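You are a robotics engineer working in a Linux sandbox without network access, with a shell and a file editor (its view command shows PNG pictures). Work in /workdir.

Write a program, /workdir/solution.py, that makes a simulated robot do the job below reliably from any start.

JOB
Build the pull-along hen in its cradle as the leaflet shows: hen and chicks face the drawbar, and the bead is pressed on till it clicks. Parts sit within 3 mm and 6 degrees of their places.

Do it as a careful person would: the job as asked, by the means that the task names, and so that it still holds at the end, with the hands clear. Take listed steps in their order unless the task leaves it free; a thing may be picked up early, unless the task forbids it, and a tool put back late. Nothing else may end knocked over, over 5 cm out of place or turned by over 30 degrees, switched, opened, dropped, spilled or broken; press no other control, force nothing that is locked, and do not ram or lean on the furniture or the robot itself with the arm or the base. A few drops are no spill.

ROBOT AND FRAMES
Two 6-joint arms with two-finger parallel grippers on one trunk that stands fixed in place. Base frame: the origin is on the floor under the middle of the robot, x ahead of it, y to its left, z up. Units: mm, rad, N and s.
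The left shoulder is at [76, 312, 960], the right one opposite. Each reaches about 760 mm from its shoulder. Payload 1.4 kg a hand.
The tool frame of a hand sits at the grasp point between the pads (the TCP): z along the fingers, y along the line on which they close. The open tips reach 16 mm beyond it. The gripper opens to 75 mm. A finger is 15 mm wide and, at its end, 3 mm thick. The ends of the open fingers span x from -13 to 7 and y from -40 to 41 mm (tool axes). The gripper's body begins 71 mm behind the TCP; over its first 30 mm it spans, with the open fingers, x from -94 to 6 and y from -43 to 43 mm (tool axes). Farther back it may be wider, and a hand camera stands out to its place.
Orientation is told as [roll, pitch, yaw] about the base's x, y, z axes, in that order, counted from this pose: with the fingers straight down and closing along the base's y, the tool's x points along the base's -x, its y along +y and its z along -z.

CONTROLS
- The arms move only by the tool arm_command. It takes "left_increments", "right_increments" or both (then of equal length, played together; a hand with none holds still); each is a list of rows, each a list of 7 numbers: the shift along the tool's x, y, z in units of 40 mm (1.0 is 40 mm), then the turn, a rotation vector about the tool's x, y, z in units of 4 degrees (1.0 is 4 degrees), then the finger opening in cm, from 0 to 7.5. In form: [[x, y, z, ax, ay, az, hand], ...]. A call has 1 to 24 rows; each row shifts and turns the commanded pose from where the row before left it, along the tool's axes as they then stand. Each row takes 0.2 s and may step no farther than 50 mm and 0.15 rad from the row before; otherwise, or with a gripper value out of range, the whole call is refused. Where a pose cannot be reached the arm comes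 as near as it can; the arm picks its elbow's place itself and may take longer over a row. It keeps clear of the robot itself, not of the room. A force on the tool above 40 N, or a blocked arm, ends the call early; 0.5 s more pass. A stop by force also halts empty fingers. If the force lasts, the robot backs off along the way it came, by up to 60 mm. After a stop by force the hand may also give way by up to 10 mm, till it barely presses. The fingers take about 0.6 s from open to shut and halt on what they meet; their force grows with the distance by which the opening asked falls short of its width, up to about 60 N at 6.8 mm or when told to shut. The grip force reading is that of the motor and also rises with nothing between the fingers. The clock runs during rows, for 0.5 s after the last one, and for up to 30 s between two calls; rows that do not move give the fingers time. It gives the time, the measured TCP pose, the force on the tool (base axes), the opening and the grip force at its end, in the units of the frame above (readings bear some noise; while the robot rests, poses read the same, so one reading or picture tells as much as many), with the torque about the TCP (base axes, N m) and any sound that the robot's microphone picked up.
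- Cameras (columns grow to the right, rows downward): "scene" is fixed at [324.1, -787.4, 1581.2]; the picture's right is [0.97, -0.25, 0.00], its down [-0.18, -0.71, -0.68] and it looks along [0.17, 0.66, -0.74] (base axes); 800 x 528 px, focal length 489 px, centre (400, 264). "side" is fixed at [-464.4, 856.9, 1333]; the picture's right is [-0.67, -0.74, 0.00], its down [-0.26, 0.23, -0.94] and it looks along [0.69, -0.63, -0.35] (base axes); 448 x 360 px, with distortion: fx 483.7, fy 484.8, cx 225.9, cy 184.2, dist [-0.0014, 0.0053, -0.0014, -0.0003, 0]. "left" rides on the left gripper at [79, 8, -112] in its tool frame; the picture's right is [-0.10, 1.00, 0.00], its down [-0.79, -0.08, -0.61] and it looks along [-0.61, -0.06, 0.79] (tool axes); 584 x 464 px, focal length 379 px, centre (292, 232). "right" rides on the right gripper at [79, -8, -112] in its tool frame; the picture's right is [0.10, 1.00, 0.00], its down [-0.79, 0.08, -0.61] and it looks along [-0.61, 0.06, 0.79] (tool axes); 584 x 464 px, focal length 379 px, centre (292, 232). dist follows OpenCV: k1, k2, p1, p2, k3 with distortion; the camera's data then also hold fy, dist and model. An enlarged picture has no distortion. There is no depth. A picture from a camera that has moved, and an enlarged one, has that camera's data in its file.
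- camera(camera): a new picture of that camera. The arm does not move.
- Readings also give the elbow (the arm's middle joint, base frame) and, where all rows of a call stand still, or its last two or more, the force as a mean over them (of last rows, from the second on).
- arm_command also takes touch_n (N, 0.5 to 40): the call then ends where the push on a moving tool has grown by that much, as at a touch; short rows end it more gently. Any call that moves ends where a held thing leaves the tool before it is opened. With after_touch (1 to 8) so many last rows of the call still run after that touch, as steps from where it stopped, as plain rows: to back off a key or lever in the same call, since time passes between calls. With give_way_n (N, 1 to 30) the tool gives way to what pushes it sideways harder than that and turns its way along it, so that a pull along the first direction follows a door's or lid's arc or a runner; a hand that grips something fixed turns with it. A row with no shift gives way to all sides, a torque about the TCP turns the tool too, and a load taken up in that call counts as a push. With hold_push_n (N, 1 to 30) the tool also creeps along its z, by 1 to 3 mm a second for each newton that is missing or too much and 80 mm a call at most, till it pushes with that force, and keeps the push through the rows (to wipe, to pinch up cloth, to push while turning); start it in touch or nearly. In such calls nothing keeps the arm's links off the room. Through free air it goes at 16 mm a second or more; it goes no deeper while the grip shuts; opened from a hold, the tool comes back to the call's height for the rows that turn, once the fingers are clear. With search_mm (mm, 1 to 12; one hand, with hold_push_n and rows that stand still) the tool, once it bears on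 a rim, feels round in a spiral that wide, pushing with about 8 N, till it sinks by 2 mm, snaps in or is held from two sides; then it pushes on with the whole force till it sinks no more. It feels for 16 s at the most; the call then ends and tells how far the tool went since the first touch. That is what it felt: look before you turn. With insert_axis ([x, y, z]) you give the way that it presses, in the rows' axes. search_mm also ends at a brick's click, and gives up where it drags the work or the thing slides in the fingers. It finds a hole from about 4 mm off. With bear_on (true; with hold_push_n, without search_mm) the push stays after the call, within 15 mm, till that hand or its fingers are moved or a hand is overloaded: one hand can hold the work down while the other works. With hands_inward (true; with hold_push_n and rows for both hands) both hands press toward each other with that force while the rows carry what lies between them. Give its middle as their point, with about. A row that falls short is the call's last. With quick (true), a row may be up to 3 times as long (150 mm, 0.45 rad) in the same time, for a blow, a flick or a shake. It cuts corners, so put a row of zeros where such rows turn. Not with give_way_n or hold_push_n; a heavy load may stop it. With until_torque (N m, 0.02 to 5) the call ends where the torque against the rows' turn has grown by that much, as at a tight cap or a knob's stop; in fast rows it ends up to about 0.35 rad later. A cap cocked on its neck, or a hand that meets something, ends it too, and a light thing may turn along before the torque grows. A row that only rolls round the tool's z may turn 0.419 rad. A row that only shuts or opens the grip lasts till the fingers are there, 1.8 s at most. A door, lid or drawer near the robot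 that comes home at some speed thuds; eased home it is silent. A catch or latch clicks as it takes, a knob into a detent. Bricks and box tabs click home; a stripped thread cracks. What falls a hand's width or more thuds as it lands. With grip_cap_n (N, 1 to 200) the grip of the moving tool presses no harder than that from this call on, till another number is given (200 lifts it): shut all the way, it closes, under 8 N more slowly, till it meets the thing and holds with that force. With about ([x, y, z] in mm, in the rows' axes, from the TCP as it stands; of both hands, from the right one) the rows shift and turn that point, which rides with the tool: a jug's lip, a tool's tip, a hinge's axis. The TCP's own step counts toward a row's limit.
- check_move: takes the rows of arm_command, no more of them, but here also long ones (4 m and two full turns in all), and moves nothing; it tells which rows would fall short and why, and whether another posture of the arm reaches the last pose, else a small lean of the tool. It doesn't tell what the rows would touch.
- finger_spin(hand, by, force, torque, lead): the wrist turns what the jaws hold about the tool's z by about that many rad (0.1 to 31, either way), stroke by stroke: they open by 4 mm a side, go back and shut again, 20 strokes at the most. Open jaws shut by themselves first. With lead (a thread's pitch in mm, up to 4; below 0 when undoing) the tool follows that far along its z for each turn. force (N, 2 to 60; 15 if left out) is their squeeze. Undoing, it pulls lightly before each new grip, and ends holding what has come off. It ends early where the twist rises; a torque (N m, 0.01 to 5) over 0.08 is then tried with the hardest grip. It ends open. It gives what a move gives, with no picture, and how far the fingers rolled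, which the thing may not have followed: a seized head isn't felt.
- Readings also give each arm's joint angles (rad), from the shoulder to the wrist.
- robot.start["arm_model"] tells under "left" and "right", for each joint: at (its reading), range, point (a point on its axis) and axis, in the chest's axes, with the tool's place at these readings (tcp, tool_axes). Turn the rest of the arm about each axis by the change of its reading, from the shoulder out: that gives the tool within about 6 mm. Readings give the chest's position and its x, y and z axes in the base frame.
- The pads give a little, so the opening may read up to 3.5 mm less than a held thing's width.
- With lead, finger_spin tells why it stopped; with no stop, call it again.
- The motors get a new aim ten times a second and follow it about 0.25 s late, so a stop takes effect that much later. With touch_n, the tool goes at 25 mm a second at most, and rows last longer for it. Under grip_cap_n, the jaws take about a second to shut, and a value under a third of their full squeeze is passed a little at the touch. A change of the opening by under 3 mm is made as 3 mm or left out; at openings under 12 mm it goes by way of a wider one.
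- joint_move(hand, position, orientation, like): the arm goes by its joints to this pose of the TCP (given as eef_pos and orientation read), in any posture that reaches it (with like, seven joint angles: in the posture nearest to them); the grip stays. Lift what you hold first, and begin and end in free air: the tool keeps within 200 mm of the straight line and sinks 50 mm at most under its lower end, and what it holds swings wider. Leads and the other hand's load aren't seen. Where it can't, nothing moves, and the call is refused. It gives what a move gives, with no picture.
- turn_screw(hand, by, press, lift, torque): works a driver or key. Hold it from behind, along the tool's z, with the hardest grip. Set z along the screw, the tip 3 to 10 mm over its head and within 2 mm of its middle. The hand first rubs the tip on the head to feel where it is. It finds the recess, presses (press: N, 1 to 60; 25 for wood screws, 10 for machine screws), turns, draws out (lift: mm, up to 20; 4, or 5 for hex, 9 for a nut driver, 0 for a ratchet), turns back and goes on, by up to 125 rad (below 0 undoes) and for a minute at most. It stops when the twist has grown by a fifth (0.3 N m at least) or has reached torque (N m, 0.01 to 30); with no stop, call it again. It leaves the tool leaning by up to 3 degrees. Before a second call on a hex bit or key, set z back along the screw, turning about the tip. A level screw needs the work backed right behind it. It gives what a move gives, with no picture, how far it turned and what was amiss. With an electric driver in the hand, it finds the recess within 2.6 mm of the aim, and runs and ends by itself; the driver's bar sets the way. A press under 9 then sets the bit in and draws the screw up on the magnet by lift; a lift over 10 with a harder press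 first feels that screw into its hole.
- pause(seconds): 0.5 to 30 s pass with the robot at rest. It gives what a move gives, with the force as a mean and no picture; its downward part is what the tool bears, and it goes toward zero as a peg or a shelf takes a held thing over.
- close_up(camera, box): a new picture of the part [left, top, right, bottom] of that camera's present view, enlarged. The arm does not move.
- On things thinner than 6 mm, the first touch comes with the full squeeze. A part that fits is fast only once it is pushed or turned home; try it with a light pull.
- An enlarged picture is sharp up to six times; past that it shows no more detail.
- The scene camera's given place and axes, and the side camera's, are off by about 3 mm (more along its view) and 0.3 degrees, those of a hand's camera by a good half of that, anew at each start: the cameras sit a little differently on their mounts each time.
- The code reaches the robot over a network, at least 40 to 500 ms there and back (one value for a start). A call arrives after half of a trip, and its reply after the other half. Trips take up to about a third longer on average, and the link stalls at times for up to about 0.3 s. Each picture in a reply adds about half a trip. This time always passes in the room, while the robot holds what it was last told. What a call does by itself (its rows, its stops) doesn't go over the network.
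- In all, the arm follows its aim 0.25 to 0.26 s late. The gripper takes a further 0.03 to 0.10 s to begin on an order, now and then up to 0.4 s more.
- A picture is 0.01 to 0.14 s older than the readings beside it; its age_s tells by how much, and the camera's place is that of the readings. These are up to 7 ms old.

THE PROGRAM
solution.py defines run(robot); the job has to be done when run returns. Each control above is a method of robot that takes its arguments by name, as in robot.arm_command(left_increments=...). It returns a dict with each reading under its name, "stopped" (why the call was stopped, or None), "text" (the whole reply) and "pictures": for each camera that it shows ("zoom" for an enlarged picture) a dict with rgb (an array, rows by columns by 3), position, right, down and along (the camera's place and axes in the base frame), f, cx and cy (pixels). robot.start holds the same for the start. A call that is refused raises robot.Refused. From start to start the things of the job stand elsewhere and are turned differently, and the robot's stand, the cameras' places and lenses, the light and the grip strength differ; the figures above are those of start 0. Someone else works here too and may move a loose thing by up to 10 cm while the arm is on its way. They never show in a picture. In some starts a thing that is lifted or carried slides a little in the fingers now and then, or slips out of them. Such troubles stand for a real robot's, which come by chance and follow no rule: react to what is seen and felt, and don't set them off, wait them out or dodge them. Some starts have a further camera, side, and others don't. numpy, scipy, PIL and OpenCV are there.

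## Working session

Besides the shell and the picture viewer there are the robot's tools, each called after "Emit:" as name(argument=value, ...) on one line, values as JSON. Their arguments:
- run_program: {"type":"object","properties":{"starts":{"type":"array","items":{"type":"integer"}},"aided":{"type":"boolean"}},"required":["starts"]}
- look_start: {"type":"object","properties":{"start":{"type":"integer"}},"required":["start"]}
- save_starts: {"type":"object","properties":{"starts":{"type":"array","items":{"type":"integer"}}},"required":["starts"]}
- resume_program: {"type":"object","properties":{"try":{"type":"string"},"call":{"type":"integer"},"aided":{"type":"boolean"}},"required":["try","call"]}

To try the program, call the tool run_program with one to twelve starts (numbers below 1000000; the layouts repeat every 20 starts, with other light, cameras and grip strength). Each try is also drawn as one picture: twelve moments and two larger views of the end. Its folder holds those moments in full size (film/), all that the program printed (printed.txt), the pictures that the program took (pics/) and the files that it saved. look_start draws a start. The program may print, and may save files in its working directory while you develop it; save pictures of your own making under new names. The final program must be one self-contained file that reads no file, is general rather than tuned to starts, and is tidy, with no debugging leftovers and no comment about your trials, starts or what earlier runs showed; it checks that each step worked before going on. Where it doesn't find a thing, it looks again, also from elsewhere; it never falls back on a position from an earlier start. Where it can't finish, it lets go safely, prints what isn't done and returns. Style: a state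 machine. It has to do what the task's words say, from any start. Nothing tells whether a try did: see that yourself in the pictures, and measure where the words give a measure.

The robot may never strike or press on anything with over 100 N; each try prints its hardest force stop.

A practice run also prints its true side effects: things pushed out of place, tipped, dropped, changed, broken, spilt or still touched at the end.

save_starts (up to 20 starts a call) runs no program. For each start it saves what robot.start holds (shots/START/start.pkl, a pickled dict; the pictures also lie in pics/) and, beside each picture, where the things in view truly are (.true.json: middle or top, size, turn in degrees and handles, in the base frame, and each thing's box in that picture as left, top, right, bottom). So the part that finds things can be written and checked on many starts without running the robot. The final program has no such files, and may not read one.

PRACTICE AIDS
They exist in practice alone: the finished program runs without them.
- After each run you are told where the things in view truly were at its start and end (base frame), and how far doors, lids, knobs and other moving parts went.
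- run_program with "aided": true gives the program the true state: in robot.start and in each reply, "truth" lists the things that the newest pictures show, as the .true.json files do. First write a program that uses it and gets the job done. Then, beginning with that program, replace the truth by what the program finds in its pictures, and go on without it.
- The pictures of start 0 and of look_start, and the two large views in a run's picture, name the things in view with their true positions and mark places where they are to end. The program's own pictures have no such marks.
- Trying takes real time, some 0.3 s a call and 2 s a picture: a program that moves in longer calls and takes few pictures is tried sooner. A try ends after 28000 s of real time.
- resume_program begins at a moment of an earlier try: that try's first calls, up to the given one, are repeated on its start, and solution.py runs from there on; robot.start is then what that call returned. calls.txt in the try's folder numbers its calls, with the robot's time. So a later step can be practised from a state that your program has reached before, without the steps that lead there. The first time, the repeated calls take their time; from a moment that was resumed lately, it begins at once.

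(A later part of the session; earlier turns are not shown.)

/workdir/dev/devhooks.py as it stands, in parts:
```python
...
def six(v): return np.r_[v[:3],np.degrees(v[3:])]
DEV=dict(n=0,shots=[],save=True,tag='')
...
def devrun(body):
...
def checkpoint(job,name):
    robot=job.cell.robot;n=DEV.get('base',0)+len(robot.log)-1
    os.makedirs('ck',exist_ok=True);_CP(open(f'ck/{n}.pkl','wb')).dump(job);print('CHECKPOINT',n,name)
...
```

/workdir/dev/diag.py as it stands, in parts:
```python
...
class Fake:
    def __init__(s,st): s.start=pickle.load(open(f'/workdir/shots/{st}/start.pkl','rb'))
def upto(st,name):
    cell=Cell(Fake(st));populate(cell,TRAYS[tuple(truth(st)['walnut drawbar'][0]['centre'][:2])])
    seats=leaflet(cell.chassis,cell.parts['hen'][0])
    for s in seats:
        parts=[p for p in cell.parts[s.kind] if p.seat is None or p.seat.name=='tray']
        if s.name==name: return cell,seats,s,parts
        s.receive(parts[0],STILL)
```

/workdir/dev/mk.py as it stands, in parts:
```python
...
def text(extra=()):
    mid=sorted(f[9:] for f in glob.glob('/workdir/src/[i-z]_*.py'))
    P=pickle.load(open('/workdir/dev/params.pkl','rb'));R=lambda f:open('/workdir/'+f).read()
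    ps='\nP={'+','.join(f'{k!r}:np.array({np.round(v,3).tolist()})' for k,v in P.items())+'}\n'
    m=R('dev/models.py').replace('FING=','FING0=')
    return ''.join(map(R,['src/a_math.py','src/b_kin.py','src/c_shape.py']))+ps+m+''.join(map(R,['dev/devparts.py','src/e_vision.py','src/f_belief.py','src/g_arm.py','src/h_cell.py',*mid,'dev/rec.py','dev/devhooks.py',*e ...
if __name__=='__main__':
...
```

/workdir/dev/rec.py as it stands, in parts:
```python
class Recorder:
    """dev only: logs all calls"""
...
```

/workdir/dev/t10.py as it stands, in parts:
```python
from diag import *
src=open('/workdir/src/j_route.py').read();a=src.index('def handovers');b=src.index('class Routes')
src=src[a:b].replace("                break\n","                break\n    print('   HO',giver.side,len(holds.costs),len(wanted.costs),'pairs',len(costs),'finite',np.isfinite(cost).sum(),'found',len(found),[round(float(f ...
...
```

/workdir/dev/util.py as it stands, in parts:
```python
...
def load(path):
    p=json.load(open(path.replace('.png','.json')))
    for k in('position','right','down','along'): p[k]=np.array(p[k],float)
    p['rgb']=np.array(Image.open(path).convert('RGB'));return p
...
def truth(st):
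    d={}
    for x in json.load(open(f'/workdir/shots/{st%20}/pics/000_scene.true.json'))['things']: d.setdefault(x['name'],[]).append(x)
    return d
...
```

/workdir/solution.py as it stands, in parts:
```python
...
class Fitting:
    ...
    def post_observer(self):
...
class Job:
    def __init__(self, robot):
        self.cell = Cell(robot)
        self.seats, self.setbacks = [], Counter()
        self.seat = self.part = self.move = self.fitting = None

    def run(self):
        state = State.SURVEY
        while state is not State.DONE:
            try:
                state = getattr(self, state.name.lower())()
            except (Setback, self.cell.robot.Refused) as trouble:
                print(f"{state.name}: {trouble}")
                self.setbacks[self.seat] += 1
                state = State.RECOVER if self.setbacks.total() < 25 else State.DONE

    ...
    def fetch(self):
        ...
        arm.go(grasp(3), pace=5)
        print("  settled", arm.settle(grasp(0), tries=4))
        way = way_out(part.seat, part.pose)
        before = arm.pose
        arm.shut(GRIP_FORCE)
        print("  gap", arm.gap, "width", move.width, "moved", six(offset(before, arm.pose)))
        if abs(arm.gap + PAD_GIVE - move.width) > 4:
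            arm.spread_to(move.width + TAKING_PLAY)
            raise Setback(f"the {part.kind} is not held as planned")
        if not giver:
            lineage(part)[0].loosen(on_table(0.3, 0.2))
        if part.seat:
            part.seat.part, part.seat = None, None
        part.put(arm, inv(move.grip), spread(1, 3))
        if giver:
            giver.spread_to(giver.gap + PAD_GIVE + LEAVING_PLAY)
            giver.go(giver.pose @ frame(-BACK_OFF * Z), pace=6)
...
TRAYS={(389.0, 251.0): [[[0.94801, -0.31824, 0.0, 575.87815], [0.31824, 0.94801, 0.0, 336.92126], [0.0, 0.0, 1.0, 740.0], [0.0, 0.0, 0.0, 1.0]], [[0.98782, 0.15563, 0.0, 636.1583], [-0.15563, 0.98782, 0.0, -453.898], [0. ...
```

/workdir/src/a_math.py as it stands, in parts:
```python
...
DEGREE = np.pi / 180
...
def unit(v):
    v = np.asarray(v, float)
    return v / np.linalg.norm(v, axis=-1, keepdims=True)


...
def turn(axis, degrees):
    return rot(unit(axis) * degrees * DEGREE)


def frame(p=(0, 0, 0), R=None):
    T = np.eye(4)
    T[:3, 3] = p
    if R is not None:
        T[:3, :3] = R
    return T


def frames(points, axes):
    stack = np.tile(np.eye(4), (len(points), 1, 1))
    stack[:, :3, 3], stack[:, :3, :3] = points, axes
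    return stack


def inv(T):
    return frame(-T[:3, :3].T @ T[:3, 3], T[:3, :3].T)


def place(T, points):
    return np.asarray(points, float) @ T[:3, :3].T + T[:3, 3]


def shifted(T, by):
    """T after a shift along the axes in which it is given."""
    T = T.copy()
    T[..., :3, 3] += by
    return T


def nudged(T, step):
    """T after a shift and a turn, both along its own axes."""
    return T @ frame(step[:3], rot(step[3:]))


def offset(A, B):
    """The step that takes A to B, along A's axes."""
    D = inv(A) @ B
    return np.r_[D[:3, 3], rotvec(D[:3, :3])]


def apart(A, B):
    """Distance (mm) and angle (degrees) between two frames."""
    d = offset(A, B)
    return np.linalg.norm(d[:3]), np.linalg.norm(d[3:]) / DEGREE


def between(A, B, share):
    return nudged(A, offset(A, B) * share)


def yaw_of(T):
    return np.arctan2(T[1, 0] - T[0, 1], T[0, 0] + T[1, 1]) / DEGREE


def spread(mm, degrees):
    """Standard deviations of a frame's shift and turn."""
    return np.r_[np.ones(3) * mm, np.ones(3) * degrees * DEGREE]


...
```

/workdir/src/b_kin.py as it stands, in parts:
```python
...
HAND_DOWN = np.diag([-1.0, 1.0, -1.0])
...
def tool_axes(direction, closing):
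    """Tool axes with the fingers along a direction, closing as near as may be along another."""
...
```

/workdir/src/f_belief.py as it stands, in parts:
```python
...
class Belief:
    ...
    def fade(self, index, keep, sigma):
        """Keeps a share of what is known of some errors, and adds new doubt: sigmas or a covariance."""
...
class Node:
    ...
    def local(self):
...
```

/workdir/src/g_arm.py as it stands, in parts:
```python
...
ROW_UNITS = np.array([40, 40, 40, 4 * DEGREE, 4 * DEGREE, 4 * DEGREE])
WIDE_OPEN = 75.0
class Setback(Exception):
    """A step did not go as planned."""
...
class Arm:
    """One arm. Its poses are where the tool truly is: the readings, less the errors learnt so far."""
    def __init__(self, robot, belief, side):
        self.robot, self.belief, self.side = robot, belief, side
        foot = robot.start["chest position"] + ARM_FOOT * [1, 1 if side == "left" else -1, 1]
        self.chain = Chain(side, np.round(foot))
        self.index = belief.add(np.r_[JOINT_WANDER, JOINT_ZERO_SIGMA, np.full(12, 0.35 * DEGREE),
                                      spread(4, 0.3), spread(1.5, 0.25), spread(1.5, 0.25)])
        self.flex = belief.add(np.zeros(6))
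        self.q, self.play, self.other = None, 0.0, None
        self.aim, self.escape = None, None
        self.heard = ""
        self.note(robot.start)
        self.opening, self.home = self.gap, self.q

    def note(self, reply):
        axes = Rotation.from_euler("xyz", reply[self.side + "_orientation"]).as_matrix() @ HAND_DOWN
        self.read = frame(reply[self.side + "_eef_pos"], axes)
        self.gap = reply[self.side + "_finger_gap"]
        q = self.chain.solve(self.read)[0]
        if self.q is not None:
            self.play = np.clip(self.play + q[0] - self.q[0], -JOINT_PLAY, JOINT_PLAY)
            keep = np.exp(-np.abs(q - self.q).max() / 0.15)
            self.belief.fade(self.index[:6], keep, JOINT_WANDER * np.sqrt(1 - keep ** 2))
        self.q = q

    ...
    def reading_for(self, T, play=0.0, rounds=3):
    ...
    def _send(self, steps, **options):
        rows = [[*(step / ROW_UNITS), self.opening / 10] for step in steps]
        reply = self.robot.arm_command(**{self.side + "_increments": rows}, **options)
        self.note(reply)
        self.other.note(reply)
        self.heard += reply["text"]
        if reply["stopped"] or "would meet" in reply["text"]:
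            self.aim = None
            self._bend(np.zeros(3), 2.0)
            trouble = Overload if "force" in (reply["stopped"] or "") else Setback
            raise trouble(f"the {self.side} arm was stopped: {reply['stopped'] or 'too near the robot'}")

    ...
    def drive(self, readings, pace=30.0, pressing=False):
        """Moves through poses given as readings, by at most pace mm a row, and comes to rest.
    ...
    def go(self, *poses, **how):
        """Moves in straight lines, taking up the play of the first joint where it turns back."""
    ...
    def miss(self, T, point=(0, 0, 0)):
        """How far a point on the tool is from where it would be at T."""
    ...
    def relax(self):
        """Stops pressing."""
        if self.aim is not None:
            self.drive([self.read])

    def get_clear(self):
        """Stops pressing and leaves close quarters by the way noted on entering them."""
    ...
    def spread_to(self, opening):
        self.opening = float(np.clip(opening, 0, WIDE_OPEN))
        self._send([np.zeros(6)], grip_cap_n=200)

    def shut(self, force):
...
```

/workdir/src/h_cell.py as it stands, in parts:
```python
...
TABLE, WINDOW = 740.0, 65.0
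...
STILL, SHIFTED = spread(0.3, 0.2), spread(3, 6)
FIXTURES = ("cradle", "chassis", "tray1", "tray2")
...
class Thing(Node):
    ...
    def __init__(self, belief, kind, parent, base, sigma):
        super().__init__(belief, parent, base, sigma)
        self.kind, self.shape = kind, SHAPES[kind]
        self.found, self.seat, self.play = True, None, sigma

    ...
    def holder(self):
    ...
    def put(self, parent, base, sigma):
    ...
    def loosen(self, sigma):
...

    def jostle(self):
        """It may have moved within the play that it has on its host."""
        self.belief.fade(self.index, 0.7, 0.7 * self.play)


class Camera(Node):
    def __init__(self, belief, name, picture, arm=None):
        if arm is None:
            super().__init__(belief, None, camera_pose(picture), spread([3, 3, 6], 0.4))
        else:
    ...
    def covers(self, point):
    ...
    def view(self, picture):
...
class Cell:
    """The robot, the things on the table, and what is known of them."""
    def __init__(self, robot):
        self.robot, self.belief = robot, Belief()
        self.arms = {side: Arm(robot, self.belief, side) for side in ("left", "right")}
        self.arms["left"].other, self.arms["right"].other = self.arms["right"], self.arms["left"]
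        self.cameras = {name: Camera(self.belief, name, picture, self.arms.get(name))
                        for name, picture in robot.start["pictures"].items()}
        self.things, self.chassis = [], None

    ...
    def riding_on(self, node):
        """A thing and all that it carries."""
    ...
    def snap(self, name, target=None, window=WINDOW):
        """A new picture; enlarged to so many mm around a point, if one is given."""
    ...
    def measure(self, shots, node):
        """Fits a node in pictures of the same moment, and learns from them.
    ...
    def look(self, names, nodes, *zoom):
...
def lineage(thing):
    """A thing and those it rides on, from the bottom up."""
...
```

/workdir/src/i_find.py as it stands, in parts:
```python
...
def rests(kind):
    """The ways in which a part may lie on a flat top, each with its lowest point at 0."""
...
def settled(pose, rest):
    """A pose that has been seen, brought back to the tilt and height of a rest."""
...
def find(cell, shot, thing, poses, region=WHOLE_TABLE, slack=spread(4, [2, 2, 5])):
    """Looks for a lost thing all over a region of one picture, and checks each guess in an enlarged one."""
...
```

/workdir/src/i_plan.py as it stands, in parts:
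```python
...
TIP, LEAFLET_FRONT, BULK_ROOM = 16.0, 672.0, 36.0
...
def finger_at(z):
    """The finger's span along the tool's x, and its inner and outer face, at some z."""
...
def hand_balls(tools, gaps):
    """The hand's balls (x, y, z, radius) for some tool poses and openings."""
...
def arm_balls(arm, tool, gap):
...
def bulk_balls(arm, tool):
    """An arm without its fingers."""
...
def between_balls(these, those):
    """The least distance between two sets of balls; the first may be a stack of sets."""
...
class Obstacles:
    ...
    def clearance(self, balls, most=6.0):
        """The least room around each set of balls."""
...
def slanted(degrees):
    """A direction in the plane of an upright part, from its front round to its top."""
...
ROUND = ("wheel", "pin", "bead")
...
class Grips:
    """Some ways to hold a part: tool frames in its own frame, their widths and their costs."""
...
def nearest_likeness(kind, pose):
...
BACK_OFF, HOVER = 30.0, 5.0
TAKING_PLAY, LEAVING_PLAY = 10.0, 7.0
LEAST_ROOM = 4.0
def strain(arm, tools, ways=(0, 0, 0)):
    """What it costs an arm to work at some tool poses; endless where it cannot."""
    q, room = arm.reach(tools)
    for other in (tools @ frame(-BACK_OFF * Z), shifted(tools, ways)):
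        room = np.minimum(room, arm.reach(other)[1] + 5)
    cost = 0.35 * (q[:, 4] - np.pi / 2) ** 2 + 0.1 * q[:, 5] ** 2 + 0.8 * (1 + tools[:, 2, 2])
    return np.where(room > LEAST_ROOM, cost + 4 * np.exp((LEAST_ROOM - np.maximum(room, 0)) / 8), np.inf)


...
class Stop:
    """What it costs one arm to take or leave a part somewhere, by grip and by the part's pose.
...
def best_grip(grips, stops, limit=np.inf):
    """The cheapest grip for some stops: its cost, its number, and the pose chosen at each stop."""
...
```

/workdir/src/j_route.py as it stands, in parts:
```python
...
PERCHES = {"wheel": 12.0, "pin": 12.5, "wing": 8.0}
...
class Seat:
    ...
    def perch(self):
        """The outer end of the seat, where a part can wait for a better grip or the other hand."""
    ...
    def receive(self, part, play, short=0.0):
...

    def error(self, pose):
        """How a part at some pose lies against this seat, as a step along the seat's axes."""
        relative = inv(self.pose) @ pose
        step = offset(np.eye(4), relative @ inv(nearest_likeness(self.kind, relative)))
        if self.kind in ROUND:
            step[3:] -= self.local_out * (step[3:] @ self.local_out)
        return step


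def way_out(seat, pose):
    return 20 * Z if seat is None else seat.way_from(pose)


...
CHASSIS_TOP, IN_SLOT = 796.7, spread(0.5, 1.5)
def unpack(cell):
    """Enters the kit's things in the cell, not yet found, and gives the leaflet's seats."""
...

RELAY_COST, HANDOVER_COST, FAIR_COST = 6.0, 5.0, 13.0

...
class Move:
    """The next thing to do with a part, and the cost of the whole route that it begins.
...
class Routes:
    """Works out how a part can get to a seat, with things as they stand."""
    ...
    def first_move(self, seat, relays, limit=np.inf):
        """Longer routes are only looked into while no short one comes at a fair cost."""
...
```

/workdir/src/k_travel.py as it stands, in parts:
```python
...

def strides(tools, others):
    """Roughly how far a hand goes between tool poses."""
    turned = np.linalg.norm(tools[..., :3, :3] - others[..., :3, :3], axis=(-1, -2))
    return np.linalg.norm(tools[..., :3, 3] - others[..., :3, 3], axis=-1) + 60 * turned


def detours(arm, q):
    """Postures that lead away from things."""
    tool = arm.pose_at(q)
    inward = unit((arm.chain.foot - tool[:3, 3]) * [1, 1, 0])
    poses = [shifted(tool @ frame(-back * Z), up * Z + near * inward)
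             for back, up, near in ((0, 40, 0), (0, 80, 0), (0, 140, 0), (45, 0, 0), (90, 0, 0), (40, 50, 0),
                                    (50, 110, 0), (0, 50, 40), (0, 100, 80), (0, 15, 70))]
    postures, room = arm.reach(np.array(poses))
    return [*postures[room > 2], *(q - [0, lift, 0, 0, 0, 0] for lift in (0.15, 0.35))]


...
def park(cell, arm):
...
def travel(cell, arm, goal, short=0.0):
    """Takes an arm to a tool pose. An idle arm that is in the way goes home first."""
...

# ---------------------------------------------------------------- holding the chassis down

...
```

```bash
cd /workdir && python3 - <<'E'
s=open('src/g_arm.py').read()
s=s.replace("""        self.aim, self.escape = None, None
""","""        self.aim, self.escape, self.mishaps = None, None, []
""")
s=s.replace("""            self.drive([self.read])
""","""            self.drive([self.reading_for(self.pose, self.play)])
""")
open('src/g_arm.py','w').write(s)

s=open('src/a_math.py').read()
s=s.replace('''def between(A''','''def strides(tools, others):
    """Roughly how far a hand goes between tool poses."""
    turned = np.linalg.norm(tools[..., :3, :3] - others[..., :3, :3], axis=(-1, -2))
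    return np.linalg.norm(tools[..., :3, 3] - others[..., :3, 3], axis=-1) + 60 * turned


def between(A''')
open('src/a_math.py','w').write(s)

s=open('src/i_plan.py').read()
s=s.replace('''    """What it costs an arm to work at some tool poses; endless where it cannot."""''','''    """What it costs an arm to work at some tool poses: more near its mishaps, endless where it cannot."""''')
s=s.replace("""    return np.where(room > LEAST_ROOM, cost + 4""","""    cost += sum(2.5 * np.exp(-(strides(tools, mishap) / 40) ** 2) for mishap in arm.mishaps)
    return np.where(room > LEAST_ROOM, cost + 4""")
open('src/i_plan.py','w').write(s)

s=open('src/h_cell.py').read()
s=s.replace('''    def jostle(self):
        """It may have moved within the play that it has on its host."""
        self.belief.fade(self.index, 0.7, 0.7 * self.play)
''','''    def jostle(self):
        """It may have moved within the play that it has on its host, and so may they on theirs."""
        for thing in lineage(self)[1:]:
            self.belief.fade(thing.index, 0.7, 0.7 * thing.play)

    def unseat(self):
        if self.seat:
            self.seat.part, self.seat, self.origin = None, None, self.seat
''')
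s=s.replace("self.found, self.seat, self.play = True, None, sigma","self.found, self.play = True, sigma\n        self.seat = self.origin = None")
s+='''

def stack(thing):
    """The same without the cradle, which stays where it is."""
    return [member for member in lineage(thing) if member.kind != "cradle"]
'''
open('src/h_cell.py','w').write(s)

s=open('src/k_travel.py').read()
a=s.index("def strides(");b=s.index("def detours(")
s=s[:a]+s[b:]
a=s.index("# ---------------------------------------------------------------- holding the chassis down")
s=s[:a]+'''def post_observer(cell, arm, target, things, across=(), distances=(200, 400)):
    """Takes an idle arm to where its camera sees things well, and tells whether there is such a place."""
    goal, merit = viewpoint(cell, arm, target, things, across, distances)
    if merit > 0.05:
        if arm.opening < WIDE_OPEN:
            arm.spread_to(WIDE_OPEN)
        travel(cell, arm, goal)
    return merit > 0.05


# ---------------------------------------------------------------- pressing with the fingertips

HOLD_OFFSET, HOLD_FORCE = 18.0, 26.0


def fingertip(axes):
    """The point of shut fingers that meets a level face first."""
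    return [1.4, 0, TIP] - np.multiply.outer(np.clip(30 * axes[..., 2, 0], -5, 5), X)


def bearing_pose(cell, arm, spots, others):
    """Where shut fingertips can bear down on one of some spots, clear of the other tool's poses."""
    random, count = np.random.default_rng(0), 5000
    angles = random.uniform(-1, 1, (count, 3)) * [180, 55, 10 if len(spots) == 1 else 30]
    axes = Rotation.from_euler("ZYX", angles, degrees=True).as_matrix() @ HAND_DOWN
    tools = frames(random.choice(spots, count) - np.einsum("nij,nj->ni", axes, fingertip(axes)), axes)
    cost = strain(arm, tools, 20 * Z) + 6 * (1 + tools[:, 2, 2])
    other = np.vstack([arm_balls(arm.other, T, arm.other.gap + LEAVING_PLAY) for T in others])
    order = np.argsort(cost)[:min(300, np.isfinite(cost).sum())]
    if len(order):
        order = order[cell.obstacles().clearance(hand_balls(shifted(tools[order], 8 * Z), 0 * order)) > 4.5]
    room = np.array([between_balls(bulk_balls(arm, T), other) for T in tools[order]])
    if not np.any(room > BULK_ROOM):
        raise Setback(f"the {arm.side} hand has no room to press")
    return tools[order[np.where(room > BULK_ROOM, cost[order] + 100 / np.clip(room, 1, 120), np.inf).argmin()]]


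def come_to_bear(cell, arm, pose):
    """Brings shut fingertips to just above a pose."""
    arm.spread_to(0)
    travel(cell, arm, shifted(pose, 28 * Z))
    arm.escape = 30 * Z
    arm.settle(shifted(pose, 8 * Z), fingertip(pose), within=1.5, tries=3)


def hold_down(cell, arm, side, work):
    """Presses on one side of the chassis until the arm is told to get clear."""
    spots = place(cell.chassis.pose, [(side * HOLD_OFFSET, y, 0) for y in range(-165, 135, 3)])
    pose = bearing_pose(cell, arm, spots, work)
    come_to_bear(cell, arm, pose)
    arm.go(pose, pace=3, pressing=True)
    arm.press(pose, -HOLD_FORCE * Z, fingertip(pose))
    cell.chassis.jostle()
'''
open('src/k_travel.py','w').write(s)
E
cat > src/l_search.py <<'E'


# ---------------------------------------------------------------- searching

# For each hand: a point for its camera to aim at, from how far, and the hand's pitch and yaw.
OVERVIEWS = [
    ("left", (450, 200, 780), 310, 0, -30), ("left", (580, 220, 780), 290, 10, 0),
    ("left", (550, -20, 800), 300, 15, -35), ("right", (540, -470, 790), 310, 10, 0),
    ("right", (540, -470, 790), 300, 20, 50), ("right", (550, -120, 800), 300, 15, 25),
]


class Missing(Setback):
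    """A thing is not where it was."""

    def __init__(self, thing):
        super().__init__(f"the {thing.kind} is not where it was")
        self.thing = thing


def overviews(cell):
    """Takes the hands' cameras over the table, and gives their pictures."""
    for side, point, distance, pitch, yaw in OVERVIEWS:
        arm, mount = cell.arms[side], cell.cameras[side].local
        axes = turn(Z, yaw) @ turn(Y, -pitch) @ HAND_DOWN
        if len(cell.riding_on(arm)) == 1:
            travel(cell, arm, frame(point - axes @ place(mount, distance * Z), axes))
            yield cell.snap(side)


def searching_shots(cell, near):
    """Pictures in which a lost thing may show: first around a point, then of the whole table."""
    idle = [arm for arm in cell.arms.values() if len(cell.riding_on(arm)) == 1]
    if near is not None:
        yield from (cell.snap(side) for side in cell.arms if cell.cameras[side].covers(near))
        yield cell.snap("scene", near, 170)
        for arm in sorted(idle, key=lambda arm: np.linalg.norm(arm.chain.foot - near)):
            if post_observer(cell, arm, near, [], [X, Y], (280, 400)):
                yield cell.snap(arm.side)
    for arm in idle:
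        park(cell, arm)
    yield from (cell.snap("scene", np.array([530.0, y, TABLE]), 230) for y in (-440, -100, 240))
    yield from overviews(cell)


def grounds(cell, thing):
    """Where a thing may have come to rest: its poses there, and the region."""
    if thing.kind in FIXTURES:
        yield [settled(frame(), thing.base)], WHOLE_TABLE
        return
    yield [shifted(rest, TABLE * Z) for rest in rests(thing.kind)], WHOLE_TABLE
    for top in cell.things:
        if top.kind in FIXTURES[1:] and top.known:
            corners = place(top.pose, top.shape.points)
            level = top.pose[2, 3] if top is cell.chassis else corners[:, 2].max()
            yield ([shifted(rest, level * Z) for rest in rests(thing.kind)],
                   np.array([corners.min(0)[:2], corners.max(0)[:2]]))


def search_for(cell, thing, near, seats):
    """Looks for a thing, also in some seats, until it is found or every view has been tried."""
    for shot in searching_shots(cell, near):
        for seat in seats:
            thing.found = True
            seat.receive(thing, IN_SLOT)
            if cell.measure([shot], thing):
                return True
            thing.unseat()
        thing.found = False
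        if any(find(cell, shot, thing, poses, region) for poses, region in grounds(cell, thing)):
            return True
    return False
E
cat > src/m_job.py <<'E'


# ---------------------------------------------------------------- fitting a part

GRIP_FORCE, PAD_GIVE = 45.0, 1.7
ENTRY = 5.0
IN_HAND, SEATED = spread(0.6, 1.5), spread(0.4, 1.0)
ASIDES = 0.9 * np.array([(0, 0), (0, 0), (1, 0), (-1, 0), (0, 1), (0, -1)])
FORCES = (1.5, 3, 5, 8, 12, 17, 22, 27, 32)
SIDEWAYS_FORCE = 12.0


class Fitting:
    """The part in a hand on its way into a seat. Its progress is told in mm short of home."""

    def __init__(self, cell, part, move):
        self.cell, self.part, self.arm, self.seat = cell, part, move.arm, move.seat
        likeness = nearest_likeness(part.kind, move.pose)
        part.put(self.arm, part.local @ inv(likeness), IN_HAND)
        final, out = move.pose @ inv(likeness), self.seat.local_out
        self.stop, self.lean = final[:3, 3] @ out, final[:3, :3]
        self.hover = self.seat.depth + HOVER
        self.front = out * (part.shape.points @ out).min()
        self.planned_hold, self.tries = part.local, 0
        self.arm.heard = ""

    def aim(self, short):
        """The tool's pose with the part so far short of home."""
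        aside = ASIDES[self.tries] @ np.eye(3)[self.seat.local_out == 0]
        return self.seat.pose @ frame(short * self.seat.local_out + aside, self.lean) @ inv(self.part.local)

    @property
    def tip(self):
        """The end of the part that goes in first, in the tool's frame."""
        return place(self.part.local, self.front)

    @property
    def mouth(self):
        return place(self.seat.pose, self.front + self.seat.depth * self.seat.local_out)

    @property
    def short(self):
        return self.seat.misfit(self.part.pose)[0]

    @property
    def slid(self):
        mm, degrees = apart(self.planned_hold, self.part.local)
        return mm > 3 or degrees > 7

    @property
    def arrived(self):
        if self.part.kind == "bead":
            return "snap" in self.arm.heard or "click" in self.arm.heard
        return self.short < self.stop + (1.5 if self.stop or self.seat is not self.seat.whole else 0.7)

    def watch(self):
        self.part.loosen(IN_HAND / 2)
        seen = self.cell.look([self.arm.side, self.arm.other.side], [*stack(self.seat.host), self.part], self.mouth)
        if seen[-1] is False:
            raise Missing(self.part)

    def advance(self, step, force):
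        """Pushes the part on, and tells how far it went."""
        before = self.short
        self.arm.press(self.aim(max(before - step, self.stop - 0.8)), -force * self.seat.out, self.tip, pace=2.5)
        self.seat.host.jostle()
        return before - self.short


# ---------------------------------------------------------------- the job

MOST_SETBACKS = 8


class State(Enum):
    SURVEY = auto()
    CHOOSE = auto()
    REACH = auto()
    GRASP = auto()
    ROUTE = auto()
    APPROACH = auto()
    LINE_UP = auto()
    ENTER = auto()
    PUSH = auto()
    RELEASE = auto()
    CHECK = auto()
    TAMP = auto()
    SQUEEZE = auto()
    INSPECT = auto()
    RECOVER = auto()
    SEARCH = auto()
    PUT_DOWN = auto()
    FINISH = auto()
    DONE = auto()


class Job:
    """The state machine: each state is a method of the same name, which gives the next state."""

    def __init__(self, robot):
        self.cell = Cell(robot)
        self.seats = unpack(self.cell)
        self.setbacks, self.inspections = Counter(), 0
        self.seat = self.part = self.move = self.fitting = self.suspect = None

    def run(self, state=State.SURVEY):
        while state is not State.DONE:
            try:
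                state = getattr(self, state.name.lower())()
            except (Setback, self.cell.robot.Refused) as trouble:
                print(f"{state.name}: {trouble}")
                self.setbacks[self.seat] += 1
                self.suspect = getattr(trouble, "thing", self.suspect)
                state = State.RECOVER if self.setbacks[self.seat] < MOST_SETBACKS + 4 else State.DONE
        left = [seat.name for seat in self.seats if not seat.done]
        print("Not done: " + ", ".join(left) if left else "The hen is built.")

    @property
    def held(self):
        return next((thing for thing in self.cell.things if thing.holder), None)

    def survey(self):
        """Finds the things, and learns the errors of both arms from them."""
        cell, scene = self.cell, self.cell.cameras["scene"]
        roots = [thing for thing in cell.things if thing.parent is None]
        for shot in itertools.chain([(scene, scene.view(cell.robot.start["pictures"]["scene"]))], overviews(cell)):
            if shot[0].parent:
                for node in [shot[0].parent] + [thing for thing in (*roots, cell.chassis) if thing.known]:
                    cell.measure([shot], node)
            for thing in roots:
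                if not thing.found and (thing.kind in FIXTURES or shot[0].parent):
                    find(cell, shot, thing, *next(grounds(cell, thing)))
        return State.CHOOSE

    def best_move(self, parts):
        """The part that is easiest to bring to the seat, and what to do with it first."""
        relays = [seat.perch for seat in self.seats
                  if seat.kind == self.seat.kind and seat.kind in PERCHES and not (seat.part or seat.perch.part)]
        for least in (0.4, -1.0, -2.5):
            best, chosen = Move(), None
            for part in parts:
                move = Routes(self.cell, part, least).first_move(self.seat, relays, best.cost)
                if move.cost < best.cost:
                    best, chosen = move, part
            if chosen:
                return chosen, best
        return None, None

    def choose(self):
        """Takes up the leaflet's next seat."""
        seat = next((seat for seat in self.seats if not seat.done), None)
        if seat is not self.seat:
            for arm in self.cell.arms.values():
                arm.mishaps.clear()
        self.seat, self.fitting = seat, None
        if self.setbacks[seat] >= MOST_SETBACKS:
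            return State.FINISH
        if seat is None:
            return State.INSPECT
        if seat.part and seat.kind in ("pin", "wing") and self.setbacks[seat] % 4 < 3:
            self.part = seat.part
            return State.TAMP if seat.kind == "pin" else State.SQUEEZE
        spare = [thing for thing in self.cell.things
                 if thing.kind == seat.kind and not (thing.seat and thing.seat in self.seats)]
        begun = [thing for thing in spare if not thing.seat or thing.seat.whole in self.seats]
        parts = [seat.part] if seat.part else begun or spare
        lost = [thing for thing in lineage(seat.host) + lineage(parts[0]) if not thing.found]
        if lost:
            self.suspect = lost[0]
            return State.SEARCH
        self.part, self.move = self.best_move([part for part in parts if part.known])
        if self.part is None:
            raise Setback(f"there is no way to bring the {seat.name}")
        return State.REACH

    def grasp_pose(self, back=0.0):
        return self.part.pose @ self.move.grip @ frame(-back * Z)

    def sight(self):
        """Looks at the part that is about to be taken."""
        arm, nodes = self.move.arm, stack(self.part)
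        seen = self.cell.look([arm.side] + [arm.other.side] * bool(self.part.holder), nodes)
        if seen[-1] is False:
            raise Missing(nodes[seen.index(False)])

    def reach(self):
        """Brings the open hand before the part, wherever that is."""
        cell, part, arm = self.cell, self.part, self.move.arm
        if part.holder:
            travel(cell, part.holder, self.move.meeting)
        arm.spread_to(self.move.width + TAKING_PLAY)
        travel(cell, arm, self.grasp_pose(BACK_OFF), short=45)
        expected = part.pose
        self.sight()
        if apart(expected, part.pose)[0] > 12 and not part.holder:
            return State.CHOOSE
        travel(cell, arm, self.grasp_pose(BACK_OFF))
        if part.seat and part.seat.hold:
            hold_down(cell, arm.other, -part.seat.hold, [self.grasp_pose(), arm.pose])
        return State.GRASP

    def grasp(self):
        """Closes on the part, frees it from its place or the other hand, and sees how it is held."""
        cell, part, arm = self.cell, self.part, self.move.arm
        giver = part.holder
        arm.settle(self.grasp_pose(BACK_OFF - 8), within=1.5, tries=2)
        self.sight()
        arm.escape = -BACK_OFF * self.grasp_pose()[:3, 2]
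        arm.go(self.grasp_pose(12), pace=6)
        arm.go(self.grasp_pose(3), pace=5)
        if arm.settle(self.grasp_pose(), tries=4) > 3:
            raise Setback(f"the hand does not get to the {part.kind}")
        arm.shut(GRIP_FORCE)
        if abs(arm.gap + PAD_GIVE - self.move.width) > 4:
            raise Setback(f"the {part.kind} is not held as planned")
        arm.escape = None if giver else way_out(part.seat, part.pose)
        part.jostle()
        part.unseat()
        part.put(arm, inv(self.move.grip), spread(1, 3))
        if giver:
            giver.escape = -BACK_OFF * giver.pose[:3, 2]
            giver.spread_to(giver.gap + PAD_GIVE + LEAVING_PLAY)
        arm.get_clear()
        arm.other.get_clear()
        if cell.look([arm.side] + [arm.other.side] * bool(giver), [part]) == [False]:
            raise Missing(part)
        return State.ROUTE

    def route(self):
        """Chooses the next move by how the part lies in the hand."""
        self.part, self.move = self.best_move([self.held])
        if self.part is None:
            self.setbacks[self.seat] += 1
            return State.PUT_DOWN
        return State.APPROACH if self.move.grip is None else State.REACH

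    def approach(self):
        """Brings the part before its seat, with the other hand's camera watching."""
        cell, arm = self.cell, self.move.arm
        fitting = self.fitting = Fitting(cell, self.part, self.move)
        travel(cell, arm, fitting.aim(fitting.hover), short=20)
        own = unit(cell.cameras[arm.side].pose[:3, 3] - fitting.mouth)
        post_observer(cell, arm.other, fitting.mouth, [self.part, fitting.seat.host],
                      [own, fitting.seat.out + 0.5 * own])
        fitting.watch()
        if fitting.slid:
            return State.ROUTE
        travel(cell, arm, fitting.aim(fitting.hover))
        return State.LINE_UP

    def line_up(self):
        """Corrects the hand until the pictures agree that the part is before the seat."""
        fitting = self.fitting
        arm, seat = fitting.arm, fitting.seat
        for _ in range(3):
            aim = fitting.aim(fitting.hover)
            arm.settle(aim, fitting.tip, within=1.0, tries=3)
            fitting.watch()
            if fitting.slid:
                return State.ROUTE
            if strides(aim, fitting.aim(fitting.hover)) < 2.5:
                break
        if seat.hold and arm.other.escape is None:
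            hold_down(self.cell, arm.other, seat.hold, [arm.pose, fitting.aim(fitting.stop)])
            fitting.watch()
        return State.ENTER

    def enter(self):
        """Puts the part in by the first few mm, or draws it back to try a little to one side."""
        fitting = self.fitting
        arm, seat = fitting.arm, fitting.seat
        arm.escape = (ENTRY + HOVER) * seat.out
        arm.go(fitting.aim(seat.depth + 3), pace=4)
        for _ in range(6):
            arm.go(fitting.aim(seat.depth + 1.5), pace=4)
            if np.linalg.norm(np.cross(arm.miss(fitting.aim(seat.depth), fitting.tip), seat.out)) < 0.5:
                break
        fitting.advance(fitting.short - seat.depth + ENTRY, 2.0 * abs(seat.hold))
        fitting.watch()
        short, aside, _ = seat.misfit(self.part.pose)
        if short < seat.depth - 2.2 and aside < 2.5:
            return State.PUSH
        arm.get_clear()
        fitting.tries += 1
        if fitting.tries == len(ASIDES):
            raise Setback(f"the {seat.kind} does not go in")
        return State.LINE_UP

    def push(self):
        """Pushes no harder than it takes to bring the part home."""
        fitting = self.fitting
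        for force in FORCES:
            if force > SIDEWAYS_FORCE and not fitting.seat.local_out[2]:
                break
            while not fitting.arrived and fitting.advance(4.0, force) > 1.2:
                pass
            if fitting.arrived:
                fitting.watch()
                if fitting.arrived or fitting.slid:
                    break
        return State.RELEASE

    def release(self):
        fitting, part = self.fitting, self.part
        arm, seat, short = fitting.arm, fitting.seat, max(fitting.short, 0)
        arm.relax()
        arm.spread_to(arm.gap + PAD_GIVE + LEAVING_PLAY)
        arm.escape = -BACK_OFF * arm.pose[:3, 2]
        seat.receive(part, SEATED, short)
        part.loosen(spread(0.5 + 0.5 * short * np.abs(seat.local_out), 1.5))
        arm.get_clear()
        seat.host.jostle()
        if part.kind == "bead" and not fitting.arrived:
            raise Setback("the bead did not click")
        return State.CHECK

    def judge(self, seat, sides):
        """Looks whether the part in a seat sits well; None if it cannot be seen."""
        middle = place(seat.pose, seat.part.shape.middle)
        seen = self.cell.look(sides, stack(seat.part), middle, max(WINDOW, seat.part.shape.radius + 15))[-1]
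        if seen is False:
            raise Missing(seat.part)
        short, aside, degrees = seat.misfit(seat.part.pose)
        return seen and short < (1.3 if seat is seat.whole else 4) and aside < 2.2 and degrees < 4.5

    def check(self):
        """Sees how the part sits now that it has been let go."""
        seat, fitting, self.fitting = self.part.seat, self.fitting, None
        good = self.judge(seat, [*self.cell.arms])
        if good is False and seat is self.seat and fitting and seat.kind in ("pin", "wing"):
            return State.TAMP if seat.kind == "pin" else State.SQUEEZE
        for arm in self.cell.arms.values():
            arm.get_clear()
        if good is False:
            raise Setback(f"the {seat.name} does not sit well")
        seat.done = seat is self.seat
        return State.CHOOSE

    def tamp(self):
        """Presses a pin home with shut fingertips."""
        cell, pin, seat = self.cell, self.part, self.seat
        arm = min(cell.arms.values(), key=lambda arm: (arm.escape is not None, abs(arm.chain.foot[1] - seat.pose[1, 3])))

        def head():
            return place(pin.pose, pin.shape.points[:, 2].max() * Z)

        pose = bearing_pose(cell, arm, [head()], [arm.other.pose])
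        come_to_bear(cell, arm, pose)
        if arm.other.escape is None:
            hold_down(cell, arm.other, seat.hold, [pose])
        cell.look([arm.side], stack(pin))
        tip = fingertip(pose)
        pose = frame(head() - pose[:3, :3] @ tip, pose[:3, :3])
        home = head()[2] - seat.misfit(pin.pose)[0]
        arm.settle(shifted(pose, 3 * Z), tip)
        for force in FORCES[3:]:
            height = place(arm.pose, tip)[2]
            arm.press(shifted(pose, min(height - head()[2] - 2, 0) * Z), -force * Z, tip)
            if force > 20 and place(arm.pose, tip)[2] < home + 0.5:
                break
        seat.receive(pin, SEATED)
        pin.loosen(spread([0, 0, 3], 0))
        arm.get_clear()
        seat.host.jostle()
        return State.CHECK

    def squeeze(self):
        """Presses the wings home between the fingers, across the hen."""
        cell, seat = self.cell, self.seat
        hen = seat.host
        wings = [other for other in self.seats if other.kind == "wing" and other.part]
        flanks = np.array([flank(hen, wings, side) for side in (1, -1)])
        (high, low), now = flanks.T[0] * [1, -1], flanks.T[1] * [1, -1]
        middle = (high + low + now.sum()) / 4
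        grips = squeezing_grips(middle, high - low)
        obstacles = cell.obstacles([wing.part for wing in wings] + [hen])
        opening = 2 * np.abs(now - middle).max() + TAKING_PLAY
        plans = [(*best_grip(grips, [Stop(arm, grips, hen.pose[None], 0, 0 * Z, opening - high + low, obstacles, 0.4)])[:2], arm)
                 for arm in cell.arms.values()]
        cost, grip, arm = min(plans, key=lambda plan: plan[0])
        if np.isinf(cost):
            raise Setback("there is no way to press the wings on")
        for each in cell.arms.values():
            each.get_clear()
        self.part, self.move = hen, Move(cost, arm, grips.frames[grip])
        arm.spread_to(opening)
        travel(cell, arm, self.grasp_pose(BACK_OFF + 10))
        self.sight()
        arm.escape = -(BACK_OFF + 10) * arm.pose[:3, 2]
        arm.go(self.grasp_pose(5), pace=6)
        arm.settle(self.grasp_pose(), tries=3)
        arm.shut(GRIP_FORCE)
        arm.spread_to(arm.gap + PAD_GIVE + TAKING_PLAY)
        for wing in wings:
            wing.receive(wing.part, SEATED)
            wing.part.loosen(spread([2, 0, 0], 0))
        arm.get_clear()
        hen.jostle()
        self.part = seat.part
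        return State.CHECK

    def inspect(self):
        """Looks over the finished toy; whatever is amiss is taken up again."""
        self.inspections += 1
        if self.inspections > 3:
            return State.FINISH
        for side, y in (("left", 90), ("right", -90)):
            seats = [seat for seat in self.seats if (seat.pose[1, 3] - self.cell.chassis.pose[1, 3]) * y > 0]
            post_observer(self.cell, self.cell.arms[side], place(self.cell.chassis.pose, (0, y, 40)),
                          [seat.part for seat in seats], (), (280, 400))
            for seat in seats:
                seat.part.loosen(SEATED / 2)
                seat.done = self.judge(seat, [side, "scene"]) is not False
        return State.FINISH if all(seat.done for seat in self.seats) else State.CHOOSE

    def recover(self):
        """Gets both hands clear after a setback, and finds out what they still hold."""
        cell, part, fitting = self.cell, self.held, self.fitting
        if self.move and self.move.arm:
            self.move.arm.mishaps.append(self.move.arm.pose)
        if part and part.holder.gap < 3:
            self.suspect = part
            part.put(None, part.pose, STILL)
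            part.found, part = False, None
        if part and fitting and fitting.arm.escape is not None and fitting.short < fitting.seat.depth - 3:
            self.suspect = None
            return State.RELEASE
        for arm in sorted(cell.arms.values(), key=lambda arm: arm.aim is not None):
            if arm.opening == 0 and arm.gap > 3 and not (part and part.holder is arm):
                arm.spread_to(arm.gap + PAD_GIVE + TAKING_PLAY)
            arm.get_clear()
        self.fitting = None
        if self.setbacks[self.seat] >= MOST_SETBACKS:
            return State.PUT_DOWN if part else State.FINISH
        if part and self.suspect is part and self.setbacks[self.seat] % 3 == 0:
            return State.PUT_DOWN
        if part:
            self.suspect = None
            return State.ROUTE
        return State.SEARCH if self.suspect else State.CHOOSE

    def search(self):
        cell, thing, self.suspect = self.cell, self.suspect, None
        near = thing.pose[:3, 3] if np.any(thing.base[:2, 3]) or thing.parent else None
        if near is not None:
            near[2] = min(near[2], CHASSIS_TOP)
        if thing.seat:
            thing.seat.done = False
        thing.unseat()
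        if thing is cell.chassis:
            thing = thing.parent
        seats = {thing.origin, self.seat, self.seat and self.seat.kind in PERCHES and self.seat.perch}
        seats = [seat for seat in seats if seat and seat.kind == thing.kind and not seat.part and seat.host.known]
        thing.found = False
        if not search_for(cell, thing, near, seats):
            self.setbacks[self.seat] += 3
            raise Setback(f"the {thing.kind} is nowhere to be seen")
        return State.CHOOSE

    def put_down(self):
        """Lays the held part on the table, to take it anew or to leave it there."""
        part = self.held
        arm = part.holder
        pose = laying_pose(self.cell, part)
        travel(self.cell, arm, shifted(pose, 25 * Z))
        arm.go(pose, pace=5)
        arm.spread_to(arm.gap + PAD_GIVE + TAKING_PLAY)
        part.put(None, part.pose, STILL)
        part.origin, self.suspect, arm.escape = None, part, 50 * Z
        arm.get_clear()
        return State.SEARCH if self.setbacks[self.seat] < MOST_SETBACKS else State.FINISH

    def finish(self):
        for arm in self.cell.arms.values():
            park(self.cell, arm)
        return State.DONE


def run(robot):
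    Job(robot).run()
E
python3 - <<'E'
s=open('/workdir/src/j_route.py').read()
a=s.index("    def error(self, pose):");b=s.index("def way_out(")
s=s[:a]+'''    def misfit(self, pose):
        """How far a part at some pose is short of this seat and beside it (mm), and turned (degrees)."""
        relative = inv(self.pose) @ pose
        step = offset(np.eye(4), relative @ inv(nearest_likeness(self.kind, relative)))
        turned = np.cross(step[3:], self.local_out) if self.kind in ROUND else step[3:]
        return (step[:3] @ self.local_out, np.linalg.norm(np.cross(step[:3], self.local_out)),
                np.linalg.norm(turned) / DEGREE)


'''+s[b:]
s+='''

def flank(hen, wings, side):
    """How far one side of the hen stands out with its wing home, and how far it does now."""
    for seat in wings:
        if seat.hold == side:
            home = abs(seat.local[0, 3]) + seat.part.shape.points[:, 0].max()
            return home, home + seat.misfit(seat.part.pose)[0]
    return HEN_FLANK, HEN_FLANK


def squeezing_grips(middle, width):
    """Grips across the hen, in its frame, that bear on the wings and pass clear of the pegs."""
    pegs = np.array([(0, y, 46.6) for y in (18, -8)])
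    tools = np.array([frame((middle, 5 + y, 46.6 + z), tool_axes(slanted(angle), side * X)) @ frame([0, 0, 6 - TIP])
                      for y in range(-20, 21, 4) for z in range(0, 13, 3) for angle in range(180, 361, 6)
                      for side in (1, -1)])
    x, _, z = np.moveaxis([place(inv(tool), pegs) for tool in tools], -1, 0)
    back, front, _, _ = finger_at(z)
    room = np.max([z - TIP, x - front, 0.74 * (back - x)], 0).min(1)
    pads = (tools @ [0, 0, TIP - 6, 1])[:, 1:3] - pegs.mean(0)[1:]
    cost = np.linalg.norm(pads, axis=1) / 5 + 8 * np.exp(-(room - 3.5) / 1.5)
    return Grips(tools[room > 5.5], np.full((room > 5.5).sum(), width), cost[room > 5.5])


def laying_pose(cell, part):
    """A tool pose that lays the held part on a free place of the table, as flat as may be."""
    arm, random, count = part.holder, np.random.default_rng(0), 6000
    tools = frames(random.uniform([390, -260, 0], [450, 120, 0], (count, 3)),
                   Rotation.random(count, random_state=0).as_matrix())
    hand = hand_balls(tools, np.full(count, arm.gap + PAD_GIVE + TAKING_PLAY))
    heights = (tools @ part.local)[:, 2] @ np.c_[part.shape.sparse, np.ones(len(part.shape.sparse))].T
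    tools[:, 2, 3] = TABLE + 1 - np.minimum(heights.min(1), (hand[..., 2] - hand[..., 3]).min(1) - 2)
    cost = strain(arm, tools, 25 * Z) + tools[:, 2, 3] + heights.max(1) / 2 + heights.mean(1) / 2
    obstacles = cell.obstacles([part])
    for k in np.argsort(cost)[:min(200, np.isfinite(cost).sum())]:
        around = np.r_[place(tools[k] @ part.local, part.shape.middle)[:2], TABLE + 10]
        if (obstacles.coarse.query(around)[0] > part.shape.radius + 25
                and obstacles.clearance(hand_balls(shifted(tools[k], 6 * Z), arm.gap + 2 * TAKING_PLAY)) > 5):
            return tools[k]
    raise Setback(f"there is no room to lay the {part.kind} down")
'''
s=s.replace('''RELAY_COST, HANDOVER_COST''','''HEN_FLANK = 10.4
RELAY_COST, HANDOVER_COST''')
open('/workdir/src/j_route.py','w').write(s)
E
cat > dev/base.py <<'E'
def traced(name):
    f=getattr(Job,name)
    def g(self):
        t=time.process_time();DEV['tag']=self.cell.robot.tag=name+' '+(self.seat.name if self.seat else '')
        if name=='choose' and DEV.get('ck',1) and hasattr(self.cell.robot,'log'): checkpoint(self,next((s.name for s in self.seats if not s.done),'end'))
        print(f'== {name} [{self.seat.name if self.seat else ""}] call {DEV.get("base",0)+len(self.cell.robot.log)-1} pic {DEV["n"]} cpu {t:.0f}');r=f(self)
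        if name in('choose','route') and r in(State.REACH,State.APPROACH):
            m=self.move;print('   ->',self.seat.name,m.arm.side,f'cost {m.cost:.1f}',('put '+m.seat.name+('' if m.seat is m.seat.whole else ' PERCH')+' '+str(six(offset(np.eye(4),m.pose)))) if m.grip is None else f'grip w {m.width:.1f} dir {(self.part.pose@m.grip)[:3,2]}'+(' MEET' if m.meeting is not None else ''))
        if name=='grasp': print('   in hand',six(offset(self.move.grip,inv(self.part.local))),'gap',round(self.move.arm.gap,1),'width',round(self.move.width,1))
        if name=='survey': print('   found',[(t.kind,t.pose[:3,3].round(1).tolist(),round(yaw_of(t.pose),1)) if t.found else t.kind+' MISSING' for t in self.cell.things if t.parent is None])
        if DEV.get('until') and name=='choose' and self.seat and self.seat.name==DEV['until']: return State.DONE
        if DEV.get('stop') and name=='recover' and sum(self.setbacks.values())>=DEV['stop']: return State.DONE
        return r
    setattr(Job,name,g)
for s in State:
    if hasattr(Job,s.name.lower()): traced(s.name.lower())
def err6(seat,pose):
    rel=inv(seat.pose)@pose;return six(offset(np.eye(4),rel@inv(nearest_likeness(seat.kind,rel))))
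def chassis6(cell): return six(cell.belief.x[cell.chassis.index])
_watch=Fitting.watch
def watch(self):
    try: _watch(self)
    finally: print('   watch',err6(self.seat,self.part.pose),'hold',six(offset(self.planned_hold,self.part.local)),'ch',chassis6(self.cell)[[0,1,4]])
Fitting.watch=watch
_adv=Fitting.advance
def adv(self,step,force):
    r=_adv(self,step,force);a=self.arm;print(f'   advance F {force} ->',err6(self.seat,self.part.pose),'read',np.array(a.robot.log[-1][2][a.side+'_ft_force']));return r
Fitting.advance=adv
_judge=Job.judge
def judge(self,seat,sides):
    r=_judge(self,seat,sides);print('   judge',seat.name,r,err6(seat,seat.part.pose));return r
Job.judge=judge
_settle=Arm.settle
def settle(self,*a,**k):
    n=len(self.robot.log);r=_settle(self,*a,**k);print(f'    # settle {self.side} {len(self.robot.log)-n} calls miss {r:.1f}');return r
Arm.settle=settle
_vp=viewpoint
def viewpoint(*a):
    r=_vp(*a);print(f'    # viewpoint {a[1].side} {r[1]:.2f}');return r
_press=Arm.press
def press(self,T,force,point=(0,0,0),**k):
    _press(self,T,force,point,**k)
    if self.gap<3: print('   bear',self.side,round(np.linalg.norm(force),1),'miss',self.miss(T,point),'z',round(place(self.pose,point)[2],1),'dir',T[:3,2])
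Arm.press=press
E
cat > dev/b <<'E'
#!/bin/sh
cd /workdir && python3 dev/mk.py dev/base.py dev/$1.py
E
cat > dev/full.py <<'E'
DEV['stop']=1
run=devrun(lambda robot:Job(robot).run())
E
cat > dev/fake.py <<'E'
"offline dry run: perfect robot, no pictures"
from lib import *
exec(open('/workdir/dev/base.py').read());DEV['ck']=0
class Fake:
    class Refused(Exception): pass
    def __init__(s,st):
        s.start=pickle.load(open(f'/workdir/shots/{st}/start.pkl','rb'));s.G=TRAYS[tuple(truth(st)['walnut drawbar'][0]['centre'][:2])]
        s.r={k:v for k,v in s.start.items() if k!='pictures'};s.r['stopped']=None;s.r['text']='snap';s.rows=0;s.calls=0
    def arm_command(s,**k):
        s.calls+=1
        for h in('left','right'):
            rows=k.get(h+'_increments')
            if not rows: continue
            T=frame(s.r[h+'_eef_pos'],Rotation.from_euler('xyz',s.r[h+'_orientation']).as_matrix()@HAND_DOWN)
            for r in rows:
                d=np.array(r[:6])*ROW_UNITS;assert np.linalg.norm(d[:3])<=50 and np.linalg.norm(d[3:])<=.15;T=nudged(T,d);s.rows+=1
            s.r[h+'_eef_pos']=T[:3,3];s.r[h+'_orientation']=Rotation.from_matrix(T[:3,:3]@HAND_DOWN).as_euler('xyz')
            if rows[-1][6]>0: s.r[h+'_finger_gap']=rows[-1][6]*10
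            elif k.get('grip_cap_n')==200: s.r[h+'_finger_gap']=0
            elif 'grip_cap_n' in k: s.r[h+'_finger_gap']=(JOB.move.width or 41)-1.7
        return dict(s.r)
Cell.look=lambda s,n,nodes,*z:[True]*len(nodes)
def fpress(self,T,force,point=(0,0,0),pace=6): self.go(T,pressing=True)
Arm.press=fpress
def survey(self):
    G=self.cell.robot.G;T=dict(cradle=frame([550.2,-100.1,796.7]),tray1=np.array(G[0]),tray2=np.array(G[1]),bar=np.array(G[2]),bead=frame([*G[3],740]))
    for t in self.cell.things:
        if t.parent is None: t.put(None,T[t.kind],STILL);t.found=True
    Cell.snap=lambda *a:None
    list(overviews(self.cell));return State.CHOOSE
Job.survey=survey
for st in sys.argv[1:]:
    f=Fake(int(st));JOB=Job(Recorder(f));t=time.time();JOB.run();print('START',st,'rows',f.rows,'calls',f.calls,'cpu',round(time.time()-t),'setbacks',sum(JOB.setbacks.values()),flush=True)
E
cd dev && python3 fake.py 3 > /tmp/f3.txt 2>&1; grep -v "^==\|^    #\|watch\|advance\|in hand" /tmp/f3.txt | cut -c1-150
```

```text
Traceback (most recent call last):
  File "/workdir/dev/fake.py", line 33, in <module>
    f=Fake(int(st));JOB=Job(Recorder(f));t=time.time();JOB.run();print('START',st,'rows',f.rows,'calls',f.calls,'cpu',round(time.time()-t),'setbacks',
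                                                       ~~~~~~~^^
  File "<string>", line 2306, in run
  File "/workdir/dev/fake.py", line 26, in survey
    G=self.cell.robot.G;T=dict(cradle=frame([550.2,-100.1,796.7]),tray1=np.array(G[0]),tray2=np.array(G[1]),bar=np.array(G[2]),bead=frame([*G[3],740])
                                                                                 ~^^^
TypeError: 'function' object is not subscriptable
```

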